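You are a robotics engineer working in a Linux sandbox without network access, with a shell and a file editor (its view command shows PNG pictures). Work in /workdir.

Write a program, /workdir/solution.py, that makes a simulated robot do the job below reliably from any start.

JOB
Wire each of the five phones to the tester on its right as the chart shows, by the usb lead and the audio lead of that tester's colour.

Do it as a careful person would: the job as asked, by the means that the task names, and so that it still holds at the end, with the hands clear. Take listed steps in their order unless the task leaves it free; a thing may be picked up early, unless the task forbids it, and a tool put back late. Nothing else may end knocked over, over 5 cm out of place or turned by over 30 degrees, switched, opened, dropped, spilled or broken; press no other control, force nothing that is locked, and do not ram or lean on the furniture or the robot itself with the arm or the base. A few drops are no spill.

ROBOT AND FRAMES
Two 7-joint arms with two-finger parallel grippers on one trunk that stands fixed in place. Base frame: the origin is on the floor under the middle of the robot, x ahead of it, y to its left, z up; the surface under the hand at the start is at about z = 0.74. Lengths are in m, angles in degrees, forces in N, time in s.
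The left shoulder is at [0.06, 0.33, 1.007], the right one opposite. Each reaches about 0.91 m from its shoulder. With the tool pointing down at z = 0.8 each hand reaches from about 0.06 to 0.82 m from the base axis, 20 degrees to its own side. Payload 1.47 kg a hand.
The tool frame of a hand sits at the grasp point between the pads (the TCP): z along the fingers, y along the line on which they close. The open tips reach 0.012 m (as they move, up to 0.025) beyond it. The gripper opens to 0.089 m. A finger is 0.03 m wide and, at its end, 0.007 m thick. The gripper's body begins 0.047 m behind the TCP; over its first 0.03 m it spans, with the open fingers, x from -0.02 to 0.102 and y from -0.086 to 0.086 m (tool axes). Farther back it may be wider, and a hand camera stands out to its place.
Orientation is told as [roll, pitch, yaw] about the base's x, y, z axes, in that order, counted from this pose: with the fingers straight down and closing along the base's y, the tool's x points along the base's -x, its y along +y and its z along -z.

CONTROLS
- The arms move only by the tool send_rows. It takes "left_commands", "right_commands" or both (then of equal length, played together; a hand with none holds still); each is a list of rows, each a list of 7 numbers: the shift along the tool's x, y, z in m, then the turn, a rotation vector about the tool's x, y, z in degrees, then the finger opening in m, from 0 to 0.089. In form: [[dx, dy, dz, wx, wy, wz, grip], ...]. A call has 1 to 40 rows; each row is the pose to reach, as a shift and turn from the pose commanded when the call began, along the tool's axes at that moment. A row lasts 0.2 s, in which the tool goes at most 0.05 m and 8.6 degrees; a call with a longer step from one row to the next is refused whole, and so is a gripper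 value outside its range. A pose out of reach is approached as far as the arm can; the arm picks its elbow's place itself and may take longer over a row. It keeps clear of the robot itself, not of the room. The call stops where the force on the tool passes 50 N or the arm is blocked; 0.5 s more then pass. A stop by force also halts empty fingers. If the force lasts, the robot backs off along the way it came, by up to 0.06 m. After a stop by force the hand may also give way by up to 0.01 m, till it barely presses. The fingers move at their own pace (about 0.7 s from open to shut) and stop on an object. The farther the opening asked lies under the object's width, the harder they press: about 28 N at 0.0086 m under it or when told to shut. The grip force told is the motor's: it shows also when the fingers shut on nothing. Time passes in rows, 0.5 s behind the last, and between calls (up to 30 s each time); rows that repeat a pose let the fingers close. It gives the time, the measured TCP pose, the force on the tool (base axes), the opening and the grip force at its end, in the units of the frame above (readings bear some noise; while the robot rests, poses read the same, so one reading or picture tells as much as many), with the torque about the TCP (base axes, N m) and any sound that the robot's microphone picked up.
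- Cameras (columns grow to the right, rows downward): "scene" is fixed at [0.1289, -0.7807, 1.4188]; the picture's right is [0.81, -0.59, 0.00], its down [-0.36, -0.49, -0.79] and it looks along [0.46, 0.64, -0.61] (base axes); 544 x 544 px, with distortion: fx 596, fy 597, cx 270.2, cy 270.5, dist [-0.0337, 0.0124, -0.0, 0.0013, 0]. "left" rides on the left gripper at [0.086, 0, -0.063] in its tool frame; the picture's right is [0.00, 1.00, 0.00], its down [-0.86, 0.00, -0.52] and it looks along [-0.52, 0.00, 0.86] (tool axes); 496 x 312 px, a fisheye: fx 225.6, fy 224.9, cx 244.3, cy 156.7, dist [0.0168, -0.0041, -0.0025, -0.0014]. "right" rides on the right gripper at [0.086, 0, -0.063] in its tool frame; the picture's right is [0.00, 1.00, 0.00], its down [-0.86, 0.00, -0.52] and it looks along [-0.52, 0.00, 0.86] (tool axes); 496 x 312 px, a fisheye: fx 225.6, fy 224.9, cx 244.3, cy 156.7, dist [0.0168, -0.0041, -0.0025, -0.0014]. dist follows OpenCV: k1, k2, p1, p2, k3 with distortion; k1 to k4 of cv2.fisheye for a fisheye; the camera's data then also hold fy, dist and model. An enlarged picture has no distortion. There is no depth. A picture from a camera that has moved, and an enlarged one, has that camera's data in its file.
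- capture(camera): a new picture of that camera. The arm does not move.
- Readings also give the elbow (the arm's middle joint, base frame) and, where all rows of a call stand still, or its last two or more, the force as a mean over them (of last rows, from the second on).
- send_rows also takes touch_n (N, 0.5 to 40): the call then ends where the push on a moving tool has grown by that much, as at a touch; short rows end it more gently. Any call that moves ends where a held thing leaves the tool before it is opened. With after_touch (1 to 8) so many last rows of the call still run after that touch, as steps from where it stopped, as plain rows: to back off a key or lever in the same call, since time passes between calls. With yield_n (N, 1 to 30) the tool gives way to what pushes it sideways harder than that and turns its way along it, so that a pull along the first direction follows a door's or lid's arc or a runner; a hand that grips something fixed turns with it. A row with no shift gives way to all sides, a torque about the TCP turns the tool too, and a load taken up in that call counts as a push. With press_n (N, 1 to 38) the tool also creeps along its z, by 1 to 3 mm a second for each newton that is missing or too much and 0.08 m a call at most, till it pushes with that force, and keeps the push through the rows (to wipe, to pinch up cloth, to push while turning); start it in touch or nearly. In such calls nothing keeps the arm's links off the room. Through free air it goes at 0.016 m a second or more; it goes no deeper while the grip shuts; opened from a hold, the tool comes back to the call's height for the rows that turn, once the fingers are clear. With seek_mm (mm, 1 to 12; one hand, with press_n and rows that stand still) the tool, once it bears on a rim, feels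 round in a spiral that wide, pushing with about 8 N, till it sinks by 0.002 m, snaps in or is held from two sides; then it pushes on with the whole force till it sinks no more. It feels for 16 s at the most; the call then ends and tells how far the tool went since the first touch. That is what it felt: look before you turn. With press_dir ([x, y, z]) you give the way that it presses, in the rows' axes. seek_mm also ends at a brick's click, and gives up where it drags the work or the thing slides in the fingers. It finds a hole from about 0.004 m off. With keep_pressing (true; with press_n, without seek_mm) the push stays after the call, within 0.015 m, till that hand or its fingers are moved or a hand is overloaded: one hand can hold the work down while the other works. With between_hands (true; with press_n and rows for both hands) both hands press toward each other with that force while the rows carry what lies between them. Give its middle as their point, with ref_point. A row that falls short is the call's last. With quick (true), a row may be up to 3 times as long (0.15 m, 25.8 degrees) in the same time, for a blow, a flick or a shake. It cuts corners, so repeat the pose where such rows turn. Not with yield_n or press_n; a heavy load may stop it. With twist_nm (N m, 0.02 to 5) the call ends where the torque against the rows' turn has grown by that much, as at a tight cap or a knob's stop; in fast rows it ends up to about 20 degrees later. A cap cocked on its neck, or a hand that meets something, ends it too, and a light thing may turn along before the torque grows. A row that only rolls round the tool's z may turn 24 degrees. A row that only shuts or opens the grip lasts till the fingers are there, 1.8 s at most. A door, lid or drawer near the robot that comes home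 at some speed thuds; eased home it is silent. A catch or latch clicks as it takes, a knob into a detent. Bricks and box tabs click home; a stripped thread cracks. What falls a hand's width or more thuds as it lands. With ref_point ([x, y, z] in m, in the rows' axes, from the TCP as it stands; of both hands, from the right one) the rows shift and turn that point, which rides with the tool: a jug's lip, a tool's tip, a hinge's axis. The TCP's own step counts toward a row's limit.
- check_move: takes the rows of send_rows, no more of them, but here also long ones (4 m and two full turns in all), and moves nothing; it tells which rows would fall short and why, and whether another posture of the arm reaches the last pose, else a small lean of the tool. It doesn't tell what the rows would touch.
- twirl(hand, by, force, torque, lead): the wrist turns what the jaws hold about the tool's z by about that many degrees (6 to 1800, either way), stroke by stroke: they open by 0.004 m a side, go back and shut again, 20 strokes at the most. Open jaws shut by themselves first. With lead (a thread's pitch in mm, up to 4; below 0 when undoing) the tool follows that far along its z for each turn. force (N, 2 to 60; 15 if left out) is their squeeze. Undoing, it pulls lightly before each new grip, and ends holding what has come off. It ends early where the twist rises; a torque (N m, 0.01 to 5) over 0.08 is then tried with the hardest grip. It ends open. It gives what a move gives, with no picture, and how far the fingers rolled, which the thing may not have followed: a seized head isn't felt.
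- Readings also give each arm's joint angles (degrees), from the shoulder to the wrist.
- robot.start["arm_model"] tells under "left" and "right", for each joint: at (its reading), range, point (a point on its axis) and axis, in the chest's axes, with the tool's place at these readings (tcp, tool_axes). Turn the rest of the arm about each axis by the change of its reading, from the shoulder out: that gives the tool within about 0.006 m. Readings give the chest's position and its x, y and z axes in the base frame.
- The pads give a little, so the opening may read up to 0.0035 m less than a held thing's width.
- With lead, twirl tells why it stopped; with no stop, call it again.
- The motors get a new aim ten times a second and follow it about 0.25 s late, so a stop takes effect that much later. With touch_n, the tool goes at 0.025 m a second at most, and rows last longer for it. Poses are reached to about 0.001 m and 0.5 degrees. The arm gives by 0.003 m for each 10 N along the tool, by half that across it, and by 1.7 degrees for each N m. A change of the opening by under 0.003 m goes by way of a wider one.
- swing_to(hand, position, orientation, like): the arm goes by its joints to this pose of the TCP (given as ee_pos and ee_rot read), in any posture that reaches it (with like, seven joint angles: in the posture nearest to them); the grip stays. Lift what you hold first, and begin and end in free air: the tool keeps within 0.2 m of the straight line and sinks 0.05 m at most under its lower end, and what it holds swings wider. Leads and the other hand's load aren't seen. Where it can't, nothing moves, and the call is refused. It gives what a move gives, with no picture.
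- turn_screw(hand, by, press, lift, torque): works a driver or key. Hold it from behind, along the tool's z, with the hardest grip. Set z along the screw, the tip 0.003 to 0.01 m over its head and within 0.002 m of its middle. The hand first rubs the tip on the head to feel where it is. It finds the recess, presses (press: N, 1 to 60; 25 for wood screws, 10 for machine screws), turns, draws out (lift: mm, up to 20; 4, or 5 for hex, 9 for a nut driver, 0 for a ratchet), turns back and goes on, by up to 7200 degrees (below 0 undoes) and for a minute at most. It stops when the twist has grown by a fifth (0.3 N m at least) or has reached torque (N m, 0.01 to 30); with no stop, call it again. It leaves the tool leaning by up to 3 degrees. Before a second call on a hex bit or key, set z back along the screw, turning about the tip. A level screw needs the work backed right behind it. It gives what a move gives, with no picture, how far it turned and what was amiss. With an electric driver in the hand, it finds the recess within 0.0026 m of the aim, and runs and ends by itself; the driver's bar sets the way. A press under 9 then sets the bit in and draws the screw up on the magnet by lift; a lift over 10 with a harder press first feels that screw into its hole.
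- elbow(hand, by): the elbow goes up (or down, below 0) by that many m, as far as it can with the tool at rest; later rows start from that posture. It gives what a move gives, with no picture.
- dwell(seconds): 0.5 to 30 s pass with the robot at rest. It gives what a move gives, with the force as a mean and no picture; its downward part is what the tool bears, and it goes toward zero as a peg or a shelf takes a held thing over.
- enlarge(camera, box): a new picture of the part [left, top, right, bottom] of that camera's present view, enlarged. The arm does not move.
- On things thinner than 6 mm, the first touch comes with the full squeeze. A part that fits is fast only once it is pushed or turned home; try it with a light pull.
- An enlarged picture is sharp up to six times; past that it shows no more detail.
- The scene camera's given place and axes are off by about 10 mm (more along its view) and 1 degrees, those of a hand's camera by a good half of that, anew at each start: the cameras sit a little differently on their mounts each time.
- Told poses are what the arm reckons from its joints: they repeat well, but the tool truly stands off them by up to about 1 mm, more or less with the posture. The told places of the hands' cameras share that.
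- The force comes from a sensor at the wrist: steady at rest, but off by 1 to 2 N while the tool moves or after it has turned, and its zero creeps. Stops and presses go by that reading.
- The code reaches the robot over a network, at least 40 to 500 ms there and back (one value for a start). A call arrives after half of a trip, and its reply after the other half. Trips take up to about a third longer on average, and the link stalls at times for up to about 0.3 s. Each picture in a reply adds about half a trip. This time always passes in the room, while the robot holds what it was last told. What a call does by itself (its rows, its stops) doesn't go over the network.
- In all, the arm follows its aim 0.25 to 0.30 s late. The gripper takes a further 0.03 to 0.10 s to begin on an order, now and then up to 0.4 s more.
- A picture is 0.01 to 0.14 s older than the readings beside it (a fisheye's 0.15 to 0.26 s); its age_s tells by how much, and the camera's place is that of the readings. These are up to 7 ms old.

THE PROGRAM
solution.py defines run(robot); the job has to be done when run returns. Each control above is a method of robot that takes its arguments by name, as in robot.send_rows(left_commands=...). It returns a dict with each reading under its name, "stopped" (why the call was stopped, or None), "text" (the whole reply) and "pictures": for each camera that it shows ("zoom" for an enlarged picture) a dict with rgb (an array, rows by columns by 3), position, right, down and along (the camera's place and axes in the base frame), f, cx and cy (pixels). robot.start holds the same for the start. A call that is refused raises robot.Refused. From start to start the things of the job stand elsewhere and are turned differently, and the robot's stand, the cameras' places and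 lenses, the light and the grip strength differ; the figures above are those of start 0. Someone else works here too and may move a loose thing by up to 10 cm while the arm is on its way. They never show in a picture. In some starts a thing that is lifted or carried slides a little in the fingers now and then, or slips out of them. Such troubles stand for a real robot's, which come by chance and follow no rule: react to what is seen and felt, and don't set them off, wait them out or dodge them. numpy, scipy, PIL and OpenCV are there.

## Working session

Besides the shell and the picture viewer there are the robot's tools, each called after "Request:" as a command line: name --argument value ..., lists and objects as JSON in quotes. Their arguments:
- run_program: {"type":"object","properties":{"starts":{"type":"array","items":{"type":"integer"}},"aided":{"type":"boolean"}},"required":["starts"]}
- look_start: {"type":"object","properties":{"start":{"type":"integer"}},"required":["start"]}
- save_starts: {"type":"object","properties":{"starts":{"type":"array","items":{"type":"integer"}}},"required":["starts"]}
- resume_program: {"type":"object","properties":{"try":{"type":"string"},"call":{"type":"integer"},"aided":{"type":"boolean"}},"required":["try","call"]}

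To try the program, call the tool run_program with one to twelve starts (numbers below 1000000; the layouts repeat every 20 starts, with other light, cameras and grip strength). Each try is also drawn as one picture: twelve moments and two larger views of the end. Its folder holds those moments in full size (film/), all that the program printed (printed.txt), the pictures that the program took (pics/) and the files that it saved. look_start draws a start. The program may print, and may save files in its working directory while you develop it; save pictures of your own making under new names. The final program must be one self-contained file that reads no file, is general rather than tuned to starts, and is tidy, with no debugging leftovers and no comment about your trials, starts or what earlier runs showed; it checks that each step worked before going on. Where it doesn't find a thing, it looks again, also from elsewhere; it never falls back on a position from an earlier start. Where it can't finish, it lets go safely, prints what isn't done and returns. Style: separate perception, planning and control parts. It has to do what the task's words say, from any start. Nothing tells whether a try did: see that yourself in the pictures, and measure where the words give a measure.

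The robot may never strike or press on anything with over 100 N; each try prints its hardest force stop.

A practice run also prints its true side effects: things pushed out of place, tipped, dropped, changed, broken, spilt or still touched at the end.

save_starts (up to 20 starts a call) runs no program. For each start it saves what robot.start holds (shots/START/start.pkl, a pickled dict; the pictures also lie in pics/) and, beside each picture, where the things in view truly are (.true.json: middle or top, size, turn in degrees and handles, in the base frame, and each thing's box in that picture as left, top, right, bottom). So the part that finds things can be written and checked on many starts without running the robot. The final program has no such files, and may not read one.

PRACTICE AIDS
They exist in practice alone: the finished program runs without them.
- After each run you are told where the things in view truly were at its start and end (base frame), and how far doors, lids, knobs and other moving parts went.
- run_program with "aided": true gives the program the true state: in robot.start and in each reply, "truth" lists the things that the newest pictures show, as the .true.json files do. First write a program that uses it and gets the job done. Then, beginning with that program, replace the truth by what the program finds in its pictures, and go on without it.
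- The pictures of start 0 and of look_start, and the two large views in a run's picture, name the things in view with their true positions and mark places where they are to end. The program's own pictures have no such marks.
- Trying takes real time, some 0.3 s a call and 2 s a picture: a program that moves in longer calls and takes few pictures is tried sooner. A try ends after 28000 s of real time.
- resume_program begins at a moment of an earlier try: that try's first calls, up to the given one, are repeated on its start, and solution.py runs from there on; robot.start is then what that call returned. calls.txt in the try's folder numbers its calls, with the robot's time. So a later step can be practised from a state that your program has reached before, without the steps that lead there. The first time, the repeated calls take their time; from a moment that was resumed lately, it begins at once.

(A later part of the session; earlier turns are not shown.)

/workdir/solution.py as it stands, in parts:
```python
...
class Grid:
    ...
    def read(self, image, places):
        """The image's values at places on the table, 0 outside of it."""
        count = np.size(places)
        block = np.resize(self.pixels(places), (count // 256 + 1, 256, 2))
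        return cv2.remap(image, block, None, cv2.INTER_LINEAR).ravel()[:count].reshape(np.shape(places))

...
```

View /workdir/tmp/a.png

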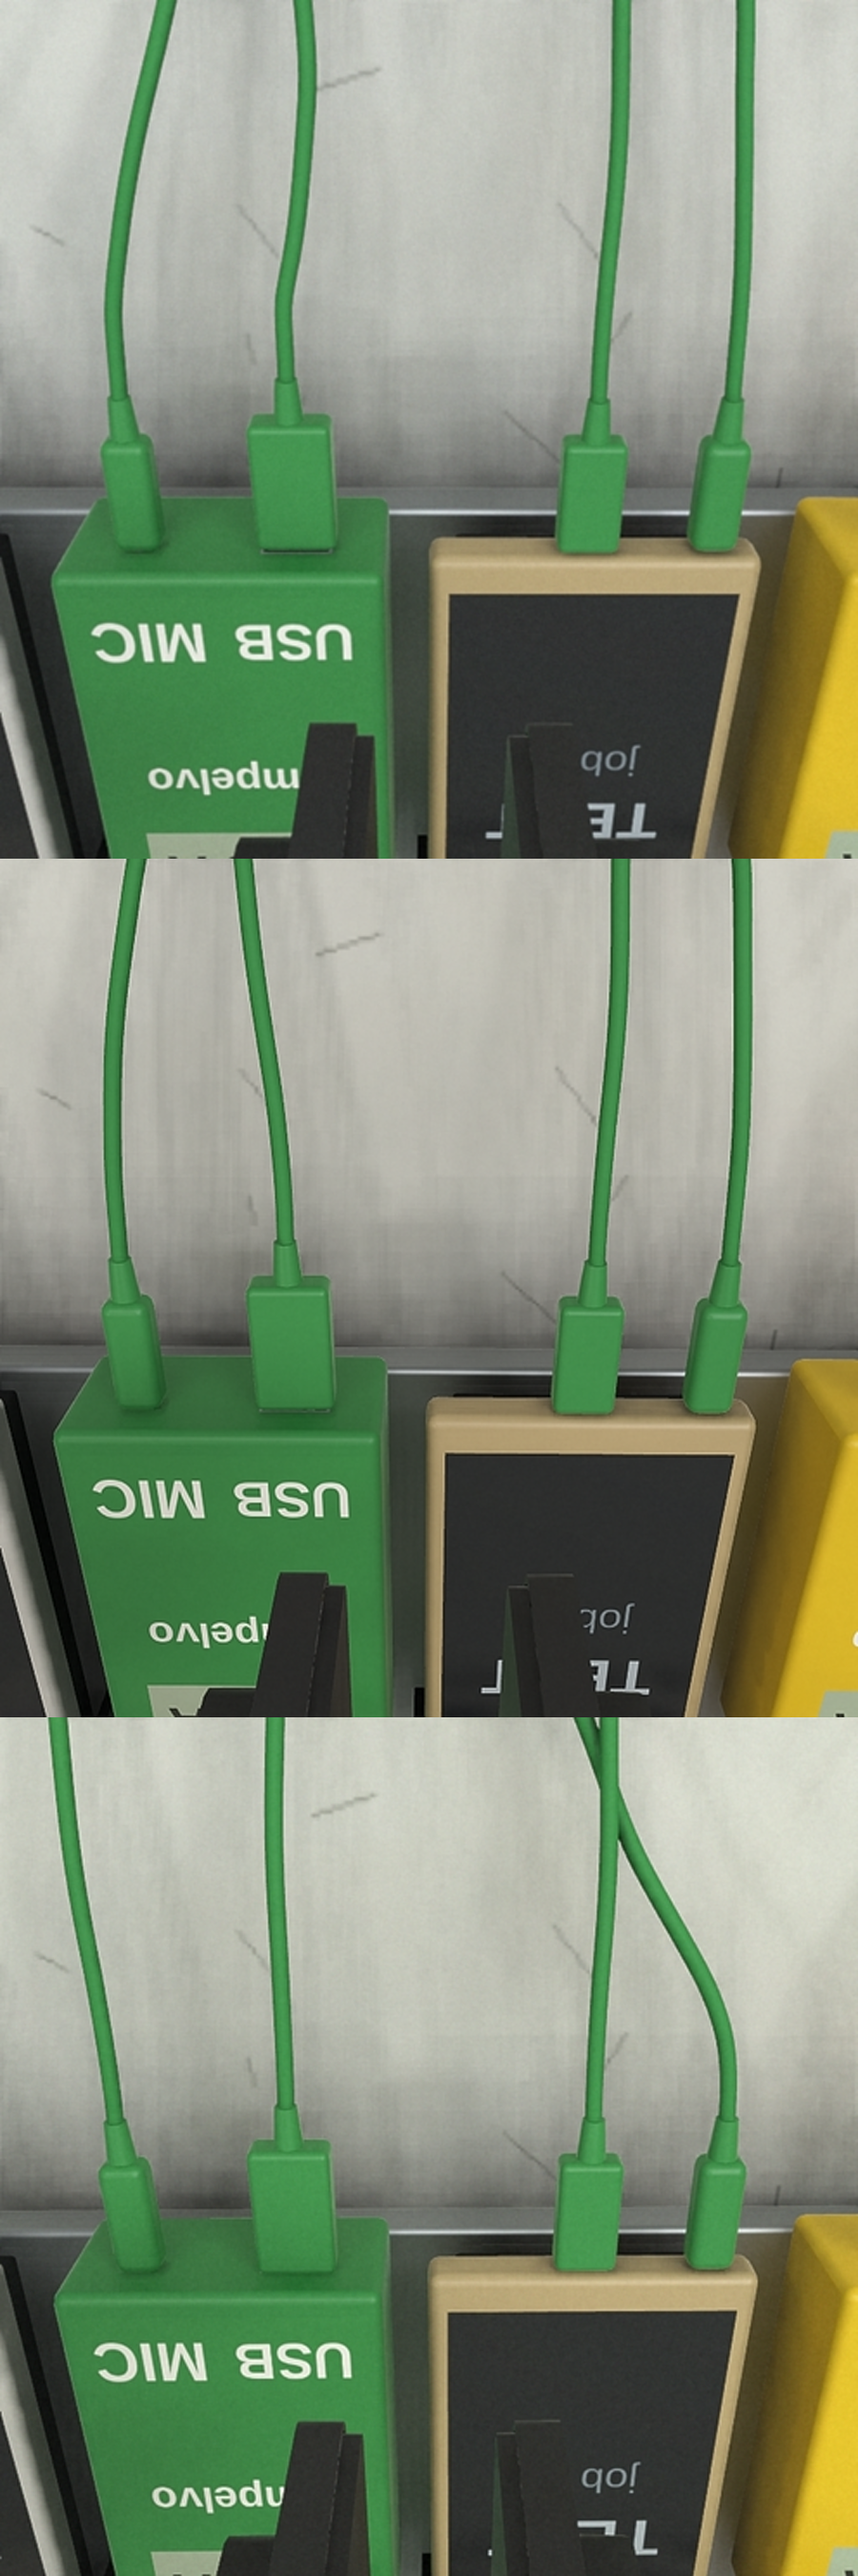

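View /workdir/runs/037_start198/film.png

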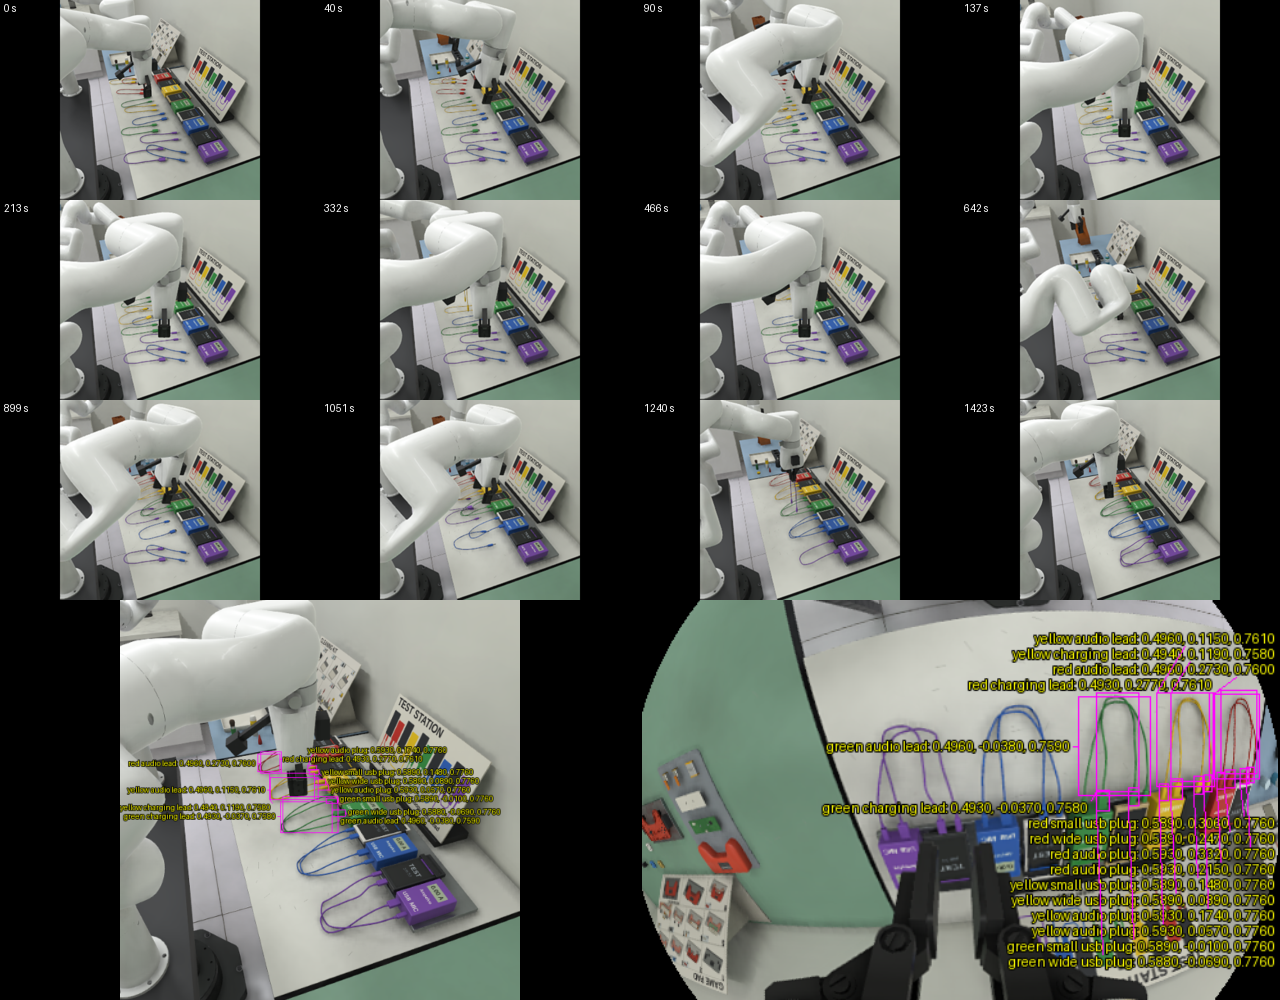

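```bash
cd /workdir; cat > dev/gapstat.py <<'EOF'
import glob,re,numpy as np
allg={'small':[],'wide':[],'audio':[]}
for f in sorted(glob.glob('runs/0[23]*/log.txt')):
    L=open(f).read().split('\n')
    for i,l in enumerate(L):
        if l.startswith('gaps'):
            try: e=eval(l.split(' ',2)[2])
            except Exception: continue
            gs=[(k,float(str(v).split('/')[0])) for k,v in e if v is not None]
            if f>'runs/031':
                for k,g in gs: allg[k].append(g)
            nxt=[]
            for m in L[i+1:i+60]:
                if m.startswith(('gaps','saved survey')): break
                if m.startswith('push'): nxt.append(m[:22])
                if ' pop' in m: nxt.append('POP')
            if nxt or any(g>0.75 for k,g in gs): print(f.split('/')[1],l[5:],nxt)
for k,v in allg.items():
    v=np.array(v); print(k,len(v),np.round(np.percentile(v,[1,10,50,90,97,99]),2))
EOF
python3 dev/gapstat.py | cut -c1-230 | tail -90; sed -n '/^def seat_error/,/^$/p' solution.py
```

```text
031_start150 purple [('small', '4.9/-5.8'), ('wide', '-0.0/-0.0'), ('audio', '-0.3/0.4'), ('audio', '0.7/-0.2')] []
031_start150 purple [('small', '0.9/-7.0'), ('wide', '-0.1/-0.2'), ('audio', '-0.2/0.4'), ('audio', '0.6/-0.1')] []
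031_start150 purple [('small', '8.6/-4.9'), ('wide', '2.1/5.7'), ('audio', '0.1/0.2'), ('audio', '0.8/-0.3')] ['push False [2.0 0.3 -0']
031_start150 purple [('small', '9.3/-3.8'), ('wide', '0.4/-0.6'), ('audio', '1.3/0.0'), ('audio', '0.3/-0.1')] []
031_start150 purple [('small', '6.0/-5.8'), ('wide', '0.0/-0.3'), ('audio', '-0.3/0.3'), ('audio', '0.7/-0.3')] []
031_start150 purple [('small', None), ('wide', '-0.1/-0.4'), ('audio', '0.1/0.5'), ('audio', '1.3/0.3')] ['push False [0.4 0.5 0.', 'POP', 'push True [0.9 0.4 -0.']
031_start150 purple [('small', None), ('wide', '0.1/-0.6'), ('audio', '1.0/0.1'), ('audio', '0.0/-0.1')] []
032_start123 red [('small', '0.3/-0.3'), ('wide', '1.4/-4.5'), ('audio', '0.3/0.0'), ('audio', '-0.7/-0.2')] []
032_start123 red [('small', '-0.0/0.1'), ('wide', '2.5/-3.8'), ('audio', '-0.3/0.1'), ('audio', '-0.0/-0.1')] []
032_start123 red [('small', '0.4/-0.2'), ('wide', '3.9/-0.4'), ('audio', '0.3/-0.1'), ('audio', '0.1/-0.2')] []
032_start123 red [('small', '2.4/4.2'), ('wide', '3.7/-0.9'), ('audio', '0.4/-0.1'), ('audio', '-0.1/-0.3')] ['push False [-0.5 -0.3 ', 'POP', 'push True [-0.5 -0.3 0']
032_start123 red [('small', '4.3/3.5'), ('wide', '0.6/0.2'), ('audio', '0.3/0.2'), ('audio', '-0.7/0.1')] []
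032_start123 red [('small', '3.5/2.3'), ('wide', '1.0/-0.4'), ('audio', '-0.0/-0.1'), ('audio', '-0.0/-0.2')] []
032_start123 red [('small', '3.6/2.6'), ('wide', '0.4/-0.1'), ('audio', '0.3/0.2'), ('audio', '-0.2/-0.1')] []
032_start123 red [('small', '3.6/2.7'), ('wide', '1.9/6.3'), ('audio', '0.1/0.2'), ('audio', '-0.2/-0.0')] []
032_start123 red [('small', '4.6/2.9'), ('wide', '3.1/6.1'), ('audio', '0.6/0.0'), ('audio', '-0.7/0.1')] []
032_start123 red [('small', '3.5/2.0'), ('wide', '7.3/2.2'), ('audio', '-0.3/0.1'), ('audio', '-0.3/-0.1')] ['push False [0.9 -0.1 0', 'POP', 'push True [1.1 -0.0 -1']
032_start123 red [('small', '1.4/-0.2'), ('wide', '7.4/1.4'), ('audio', '0.3/-0.0'), ('audio', '-0.2/-0.2')] []
032_start123 red [('small', '1.6/-0.3'), ('wide', '7.4/1.4'), ('audio', '0.6/-0.2'), ('audio', '1.6/-0.3')] ['push False [-0.7 0.1 -', 'POP', 'push True [-0.6 -0.1 -', 'push False [-4.8 -0.3 ', 'POP', 'push True [-0.7 -0.3 0', 'pu
032_start123 red [('small', '0.6/-0.1'), ('wide', '0.9/0.2'), ('audio', '0.1/0.1'), ('audio', '-1.2/-0.2')] []
032_start123 red [('small', '2.6/-4.1'), ('wide', '0.9/-0.3'), ('audio', '0.3/-0.2'), ('audio', '-0.2/-0.3')] []
032_start123 red [('small', '4.1/-0.5'), ('wide', '0.9/0.3'), ('audio', '0.6/0.0'), ('audio', '-0.7/-0.0')] ['push False [-0.9 -0.1 ', 'POP', 'push True [-1.0 0.0 -0']
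032_start123 red [('small', '0.7/-0.3'), ('wide', '1.3/-0.2'), ('audio', '-0.0/0.0'), ('audio', '0.2/-0.0')] []
032_start123 red [('small', '0.6/-0.3'), ('wide', '0.7/-0.3'), ('audio', '1.6/0.2'), ('audio', '-0.2/-0.2')] ['push False [0.1 0.1 0.', 'POP', 'push True [0.0 -0.2 -0']
032_start123 red [('small', '1.1/0.1'), ('wide', '1.1/0.3'), ('audio', '1.1/0.0'), ('audio', '-0.7/0.2')] []
032_start139 red [('small', '0.3/0.1'), ('wide', '1.3/-6.2'), ('audio', '-0.0/0.1'), ('audio', '-0.0/-0.2')] []
032_start139 red [('small', '0.2/0.2'), ('wide', '2.0/-5.0'), ('audio', '0.2/0.3'), ('audio', '-0.8/0.2')] []
032_start139 red [('small', '0.1/0.1'), ('wide', '3.4/-5.8'), ('audio', '-0.2/-0.0'), ('audio', '0.3/-0.1')] []
032_start139 red [('small', '0.3/-0.0'), ('wide', '2.8/-5.8'), ('audio', '0.2/-0.0'), ('audio', '0.2/-0.3')] []
032_start139 red [('small', '0.8/4.4'), ('wide', '2.8/-5.6'), ('audio', '-0.0/0.1'), ('audio', '-0.0/-0.2')] []
032_start139 red [('small', '2.0/4.6'), ('wide', '3.0/-4.9'), ('audio', '0.5/0.1'), ('audio', '-0.8/-0.2')] []
032_start139 red [('small', '3.4/0.8'), ('wide', '6.4/-0.2'), ('audio', '-0.1/0.2'), ('audio', '0.6/0.0')] ['push False [-0.1 -0.4 ', 'POP', 'push True [-0.2 -0.2 0', 'push False [-2.2 -0.5 ', 'POP', 'push True [-2.3 -0.6 -']
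032_start139 red [('small', '1.0/0.2'), ('wide', '1.8/0.1'), ('audio', '0.2/0.2'), ('audio', '0.2/-0.1')] []
032_start139 red [('small', '0.8/0.3'), ('wide', '-0.2/6.4'), ('audio', '0.2/0.2'), ('audio', '0.2/-0.2')] []
032_start139 red [('small', '1.0/0.2'), ('wide', '3.5/5.2'), ('audio', '0.2/0.0'), ('audio', '-0.8/-0.1')] []
032_start139 red [('small', '0.6/0.3'), ('wide', '3.4/4.5'), ('audio', '-0.4/0.2'), ('audio', '0.1/-0.0')] []
032_start139 red [('small', '0.7/0.1'), ('wide', '3.3/4.5'), ('audio', '-0.0/-0.1'), ('audio', '-0.0/-0.2')] []
032_start139 red [('small', '0.7/0.2'), ('wide', '3.3/4.4'), ('audio', '-0.0/-0.0'), ('audio', '1.0/-0.5')] []
032_start139 red [('small', '1.2/0.2'), ('wide', '4.5/2.7'), ('audio', '0.4/-0.0'), ('audio', '0.4/-0.3')] []
032_start139 red [('small', '0.6/0.2'), ('wide', '4.2/2.2'), ('audio', '-0.4/0.0'), ('audio', '1.3/-0.5')] []
032_start139 red [('small', '0.7/0.1'), ('wide', '3.8/3.7'), ('audio', '0.2/-0.1'), ('audio', '1.2/-0.5')] []
032_start139 red [('small', '2.2/-3.7'), ('wide', '3.3/3.5'), ('audio', '-0.3/0.1'), ('audio', '0.7/-0.4')] []
032_start139 red [('small', '4.0/-0.2'), ('wide', '4.8/0.9'), ('audio', '0.2/0.2'), ('audio', '0.2/-0.2')] ['push False [-0.7 -0.3 ', 'POP', 'push True [-0.6 -0.6 0', 'push False [-1.2 -0.0 ', 'POP', 'push True [-1.4 -0.3 0']
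032_start139 red [('small', '0.8/0.2'), ('wide', '1.4/0.1'), ('audio', '-0.2/0.3'), ('audio', '1.6/0.0')] []
032_start139 red [('small', '-0.3/0.5'), ('wide', '0.8/0.0'), ('audio', '1.2/0.5'), ('audio', '1.0/-0.1')] ['push False [-0.1 -0.3 ', 'POP', 'push True [0.1 -0.1 -0']
032_start139 red [('small', '0.2/0.1'), ('wide', '1.5/0.1'), ('audio', '0.9/0.3'), ('audio', '-2.6/0.1')] []
032_start150 purple [('small', '0.3/0.1'), ('wide', '4.4/0.6'), ('audio', '0.5/0.3'), ('audio', '-0.2/0.1')] ['push False [-1.2 0.3 0', 'POP', 'push True [-1.4 0.4 0.']
032_start150 purple [('small', '0.4/0.2'), ('wide', '1.2/-0.2'), ('audio', '-0.1/0.1'), ('audio', '0.7/-0.0')] []
032_start150 purple [('small', '1.6/4.3'), ('wide', '0.6/-0.1'), ('audio', '0.3/0.2'), ('audio', '0.3/-0.1')] []
032_start150 purple [('small', '3.8/1.9'), ('wide', '1.1/0.1'), ('audio', '0.6/0.1'), ('audio', '-0.2/0.1')] []
032_start150 purple [('small', '3.2/2.3'), ('wide', '1.5/-0.1'), ('audio', '0.2/0.0'), ('audio', '0.7/0.0')] []
032_start150 purple [('small', '3.3/1.8'), ('wide', '0.9/-0.4'), ('audio', '0.3/-0.1'), ('audio', '0.6/-0.2')] []
032_start150 purple [('small', '3.3/2.1'), ('wide', '0.9/6.4'), ('audio', '0.6/0.2'), ('audio', '0.6/0.1')] []
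032_start150 purple [('small', '3.8/3.0'), ('wide', '3.4/5.8'), ('audio', '0.3/0.3'), ('audio', '-0.5/0.2')] []
032_start150 purple [('small', '3.2/1.4'), ('wide', '3.0/4.6'), ('audio', '-0.3/0.0'), ('audio', '0.4/-0.3')] ['push False [0.4 0.4 0.', 'POP', 'push True [0.5 0.5 0.1']
032_start150 purple [('small', '0.6/-0.1'), ('wide', '3.9/1.9'), ('audio', '0.3/0.2'), ('audio', '0.6/-0.1')] []
032_start150 purple [('small', '0.6/0.1'), ('wide', '3.9/2.1'), ('audio', '0.1/0.4'), ('audio', '1.3/-0.2')] ['push False [0.1 0.6 0.', 'POP', 'push True [0.7 0.4 0.2']
032_start150 purple [('small', '1.0/-0.2'), ('wide', '4.6/2.1'), ('audio', '0.5/-0.0'), ('audio', '0.0/-0.2')] []
032_start150 purple [('small', '0.7/-0.0'), ('wide', '4.5/-0.1'), ('audio', '-0.1/0.2'), ('audio', '0.7/-0.2')] ['push False [-1.3 0.3 0', 'POP', 'push True [-1.0 0.3 0.']
032_start150 purple [('small', '1.3/-4.7'), ('wide', '0.6/-0.1'), ('audio', '0.1/0.3'), ('audio', '0.6/-0.0')] []
032_start150 purple [('small', '3.6/0.1'), ('wide', '0.9/0.0'), ('audio', '0.3/0.2'), ('audio', '0.1/0.1')] ['push False [-0.8 0.4 0', 'POP', 'push True [-0.6 0.7 -0']
032_start150 purple [('small', '0.9/-0.3'), ('wide', '0.9/-0.4'), ('audio', '2.1/0.2'), ('audio', '0.6/-0.2')] ['push False [-0.4 0.7 -', 'POP', 'push True [0.2 0.4 -0.']
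032_start150 purple [('small', '1.3/-0.4'), ('wide', '1.1/-0.1'), ('audio', '0.8/-0.2'), ('audio', '0.0/-0.0')] []
033_start139 red [('small', '0.0/0.3'), ('wide', '0.3/-6.0'), ('audio', '-0.0/0.1'), ('audio', '-0.3/-0.1')] ['push False [1.9 -0.2 -']
033_start139 red [('small', '0.7/5.4'), ('wide', '0.0/-0.3'), ('audio', '1.0/-0.5'), ('audio', '-0.0/-0.2')] ['push False [3.6 -0.2 -']
033_start139 red [('small', '0.2/0.7'), ('wide', '1.8/6.2'), ('audio', '0.2/0.4'), ('audio', '-0.0/-0.1')] ['push False [2.9 -0.7 -']
033_start139 red [('small', '0.5/0.5'), ('wide', '0.5/-0.6'), ('audio', '0.5/0.1'), ('audio', '1.5/-0.4')] ['push False [-0.4 -0.5 ', 'POP', 'push True [-0.5 -0.6 -']
033_start139 red [('small', '2.5/-3.6'), ('wide', '0.3/-0.3'), ('audio', '0.2/0.4'), ('audio', '0.2/0.3')] ['push False [0.9 -0.1 1']
033_start150 purple [('small', '0.3/-0.1'), ('wide', '1.1/-6.6'), ('audio', '0.3/-0.0'), ('audio', '0.8/0.0')] ['push False [3.3 0.5 -0']
033_start150 purple [('small', '0.6/-0.6'), ('wide', '1.1/-1.3'), ('audio', '0.3/-0.4'), ('audio', '-0.2/-0.1')] []
033_start150 purple [('small', '-0.4/5.9'), ('wide', '1.4/-0.7'), ('audio', '0.6/-0.9'), ('audio', '0.3/0.0')] ['push False [2.0 0.7 0.', 'push False [-0.4 0.8 -', 'POP', 'push True [-0.2 0.8 -0']
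033_start150 purple [('small', '0.1/-0.2'), ('wide', '2.9/5.7'), ('audio', '0.3/-0.2'), ('audio', '0.3/-0.2')] ['push False [1.8 0.4 0.']
033_start150 purple [('small', '0.5/-0.0'), ('wide', '1.6/0.1'), ('audio', '0.5/-0.0'), ('audio', '-0.3/0.1')] []
033_start150 purple [('small', '0.1/0.1'), ('wide', '0.9/-0.2'), ('audio', '0.3/0.1'), ('audio', '1.6/-0.3')] ['push False [-0.3 1.1 0', 'POP', 'push True [0.3 0.6 -0.']
033_start150 purple [('small', '0.5/-0.1'), ('wide', '1.6/0.1'), ('audio', '0.5/-0.1'), ('audio', '-0.0/-0.2')] []
033_start150 purple [('small', '2.1/-5.0'), ('wide', '0.9/-0.3'), ('audio', '0.1/-0.1'), ('audio', '0.6/-0.5')] ['push False [1.0 0.9 0.']
033_start150 purple [('small', '0.3/-0.3'), ('wide', '1.4/-0.1'), ('audio', '0.3/-0.1'), ('audio', '-0.2/-0.5')] []
033_start150 purple [('small', '0.1/0.0'), ('wide', '0.9/-0.2'), ('audio', '1.6/0.1'), ('audio', '0.3/-0.3')] ['push False [0.3 0.9 0.', 'POP', 'push True [0.2 0.9 -0.']
033_start150 purple [('small', '0.3/-0.2'), ('wide', '1.3/-0.1'), ('audio', '0.5/-0.5'), ('audio', '-0.2/-0.3')] []
035_start175 red [('small', '-0.1/0.4'), ('wide', '-0.1/-0.1'), ('audio', '1.6/0.4'), ('audio', '-0.1/0.3')] ['push False [0.4 0.2 0.', 'POP', 'push False [-1.1 0.2 -', 'push True [-4.0 0.1 0.']
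035_start178 red [('small', '0.6/0.6'), ('wide', '0.7/-0.0'), ('audio', '0.9/0.7'), ('audio', '0.6/0.3')] []
035_start180 blue [('small', '0.2/-0.5'), ('wide', '0.5/-6.2'), ('audio', '0.2/0.1'), ('audio', '0.2/-0.2')] ['push False [2.8 -0.1 0']
035_start181 green [('audio', '2.3/-0.1')] ['push True [-0.9 0.2 0.']
035_start181 green [('audio', '1.0/0.4')] []
035_start186 green [('small', '-0.7/0.4'), ('wide', '1.4/6.3'), ('audio', '-0.2/-0.6')] []
035_start186 green [('small', None), ('audio', '0.3/-0.6'), ('audio', '0.8/-0.1')] []
035_start191 blue [('audio', '2.6/-0.2')] ['push True [-0.8 0.9 1.']
small 180 [-0.74 -0.3   0.3   3.5   6.76  8.05]
wide 194 [-0.9  -0.47  0.2   3.3   4.52  7.31]
audio 394 [-1.2  -0.6   0.1   0.8   1.52  2.32]
def seat_error(view, socket):
    """How far the rear of the plug in a socket lies behind and to the left of a seated one's, or None if there is no plug."""
    shape, patch = PLUGS[socket.kind], patch_before_rack(view, socket.point)
    rear, step = complex(-shape.seated_length, socket.left), 0.25 * MM
    aheads, lefts = np.arange(0.008, -0.012, -step), np.arange(-56, 57) * step
    bodies = without_cables(patch.grid, patch.strengths[COLOURS.index(socket.colour)])
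    own = patch.grid.read(bodies, rear + lattice(aheads, lefts)).reshape(len(aheads), -1)
    widths = own.sum(axis=1) * step
    body = np.median(widths[:16])
    if body < 0.7 * shape.width:
        return None
    end = aheads[np.argmax(widths < body - 0.3 * (shape.width - 2 * SLEEVE_RADIUS))]
    gap = -end - patch.slant(rear).real * BODY_HEIGHT / 3
    if gap < -5 * MM:       # it lies on the table, under the socket
        return None
    return gap, np.average(lefts, weights=own[12:24].sum(axis=0))
# ======================================================================================
# Planning: reach
# ======================================================================================
```

```bash
cd /workdir; grep -h -i -E "pop" runs/0[23]*/log.txt | grep -E "^    [lr]" | cut -c1-260 | head -20; grep -h -i -m2 -E "snap" runs/00[1-9]*/printed.txt runs/00[1-9]*/log.txt 2>/dev/null | cut -c1-300 | head -5
```

```text
    l 1408.6 15 [-68.0 289.5 32.8 0.0 0.0 0.0] err [0.5 0.3 -0.6 0.0 -0.1 -0.0] F [ 0.2  0.1 -0.2] w 16.0 [ -59   56   78  121  -64   64 -128] e1.16  pop 
    r 294.2 16 [-64.3 -374.4 31.8 0.0 -0.4 0.0] err [0.6 -0.1 -0.7 0.0 0.1 0.1] F [-0.1 -0.1  0.1] w 9.7 [ -79   56   77  120  -64   64 -149] e1.16  pop 
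    l 1451.1 12 [-43.8 11.8 -14.0 0.0 0.0 -37.6] err [0.3 -0.4 16.1 -0.1 -0.1 0.1] F [-0.2  0.2  1.3] w 10.3 [  -6   63   61   87  -58   66 -151] e1.12 stopped in row 7 (left hand): the force on the tool changed by as much as was asked; the commanded pose now 
    r 1491.6 15 [-68.0 -184.5 32.8 0.0 0.0 0.0] err [0.2 -0.5 -0.7 0.2 -0.4 -0.2] F [ 0.   0.1 -0.1] w 16.1 [ -54   49   73  121  -58   58 -129] e1.19  pop 
    r 1611.4 21 [-63.7 -216.4 36.6 0.0 0.0 0.0] err [-5.5 35.5 10.4 0.4 0.0 -27.3] F [-0.2 -0.1 -0.3] w 2.4 [ -53   42   72  121  -50   55 -106] e1.21 stopped in row 16 (right hand): the force on the tool changed by as much as was asked; the commanded pose now
    r 1637.3 15 [-68.0 -99.6 32.8 0.0 0.0 0.0] err [0.4 0.0 -0.4 -0.1 -0.3 0.1] F [0. 0. 0.] w 9.7 [ -36   44   65  116  -50   54 -125] e1.20  pop 
    r 1992.2 18 [-216.0 -180.0 12.0 0.0 0.0 -200.0] err [115.8 -50.0 -2.4 0.1 0.4 51.1] F [0.3 0.2 0. ] w 2.0 [-46  25  52 133 -34  36   1] e1.26 stopped in row 2 (right hand): the force on the tool changed by as much as was asked; the commanded pose now l pop
    r 2018.3 15 [-68.0 -216.4 32.8 0.0 0.0 0.0] err [0.6 -0.3 -0.3 -0.3 -0.1 -0.3] F [-0.1  0.1  0. ] w 9.7 [ -57   45   71  122  -54   56 -134] e1.20  pop 
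    r 2238.9 15 [-68.0 -99.6 32.8 0.0 0.0 0.0] err [0.5 0.2 0.2 0.0 0.1 -0.3] F [ 0.  -0.2  0. ] w 9.7 [ -38   48   68  115  -54   58 -123] e1.19  pop 
    l 1407.9 10 [-116.0 164.0 12.0 0.0 0.0 0.0] err [63.3 -27.6 -3.9 0.2 -0.1 -22.7] F [-3.2  0.   0. ] w 3.6 [ -15   61   60   89  -57   65 -144] e1.13 stopped in row 2 (left hand): the force on the tool passed its limit at 50 N (the readings are from after t
    l 1414.3 15 [-68.0 190.3 32.8 0.0 0.0 0.0] err [-0.0 -0.0 0.1 0.1 0.0 0.0] F [-0.1  0.3  0. ] w 12.4 [ -35   56   69  104  -58   65 -126] e1.16  pop 
    l 1432.8 15 [-68.0 216.4 32.8 0.0 0.0 0.0] err [0.3 0.3 0.6 0.0 -0.2 -0.1] F [ 0.5 -0.3 -0.2] w 9.6 [ -39   54   68  106  -57   63 -128] e1.16  pop 
    r 1464.6 15 [-68.0 -283.7 32.8 0.0 0.0 0.0] err [0.5 -0.4 -1.2 0.0 -0.1 0.0] F [0. 0. 0.] w 12.4 [ -60   54   72  111  -60   63 -142] e1.17  pop 
    r 1432.7 15 [-68.0 -125.7 32.8 0.0 0.0 0.0] err [0.3 -0.3 -0.1 0.5 -0.3 -0.1] F [ 0.2  0.  -0.1] w 12.6 [ -44   47   70  118  -55   57 -125] e1.19  pop 
    r 1542.5 14 [-68.0 -257.6 32.8 0.0 0.0 0.0] err [0.6 -0.0 0.3 0.1 -0.3 -0.1] F [-0.1  0.  -0.3] w 9.5 [ -35   58   65   95  -57   66 -135] e1.14  pop 
    r 1566.2 15 [-68.0 -257.6 32.8 0.0 0.0 0.0] err [0.4 0.7 0.5 0.2 -0.5 0.1] F [-0.1  0.3  0. ] w 9.5 [ -34   56   63   95  -55   64 -136] e1.15  pop 
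    r 1589.8 15 [-68.0 -257.6 32.8 0.0 0.0 0.0] err [0.9 -0.2 0.5 0.2 -0.6 0.0] F [ 0.1  0.2 -0.2] w 9.5 [ -34   54   61   95  -53   63 -137] e1.16  pop 
    r 1853.3 15 [-68.0 -257.6 32.8 0.0 0.0 0.0] err [0.7 0.1 -0.1 0.1 -0.4 -0.1] F [-0.1  0.3  0.2] w 9.5 [ -35   57   64   95  -56   65 -136] e1.15  pop 
    l 1243.4 13 [-20.0 317.4 130.0 0.0 0.0 0.0] err [0.4 -0.5 -0.3 0.0 0.1 0.0] F [ 0.  -0.1  0.2] w 88.9 [ -59   51   84  107  -53   75 -139] e1.19  pop 
    r 1243.4 13 [-182.9 -397.6 300.0 0.0 0.0 -20.0] err [0.1 -1.8 -2.4 0.1 -0.3 0.4] F [0.3 0.  0. ] w 14.4 [-110   54  125  118  -42   98 -138] e1.20  pop 
in t 40.1 right [0.5807, -0.069, 0.7989] [0.0, 0.2, 0.0] F [-8.51, -2.14, 5.04] M [-0.06, 0.06, -0.06] g 0.0158 27.9 j7 -165.6 stop None [('heard', 'snap')]
(0, 0, 0) at [-4.2  0.3  0.3] to [ 6.9 -0.1  0.7] [-16.5, -2.6, 8.8] snap 3.1 None ['heard: snap']
(0, 0, 0) at [-3.7  0.   0. ] to [14.4 -0.9  0.7] [-17.7, -4.6, 9.9] snap 3.1 None ['heard: snap']
(0, 0, 4) at [-5.   0.  -0.2] to [7.8 0.1 1.2] [0.0, -0.3, -0.1] snap 4.0  it sank and bears again, or is held fro
(-1.5, 0, 0) at [-3.  -1.7  1.5] to [ 7.1 -1.   0.7] [-2.7, 0.5, 1.1] snap 3.2 : the force on the tool changed by as mu
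```

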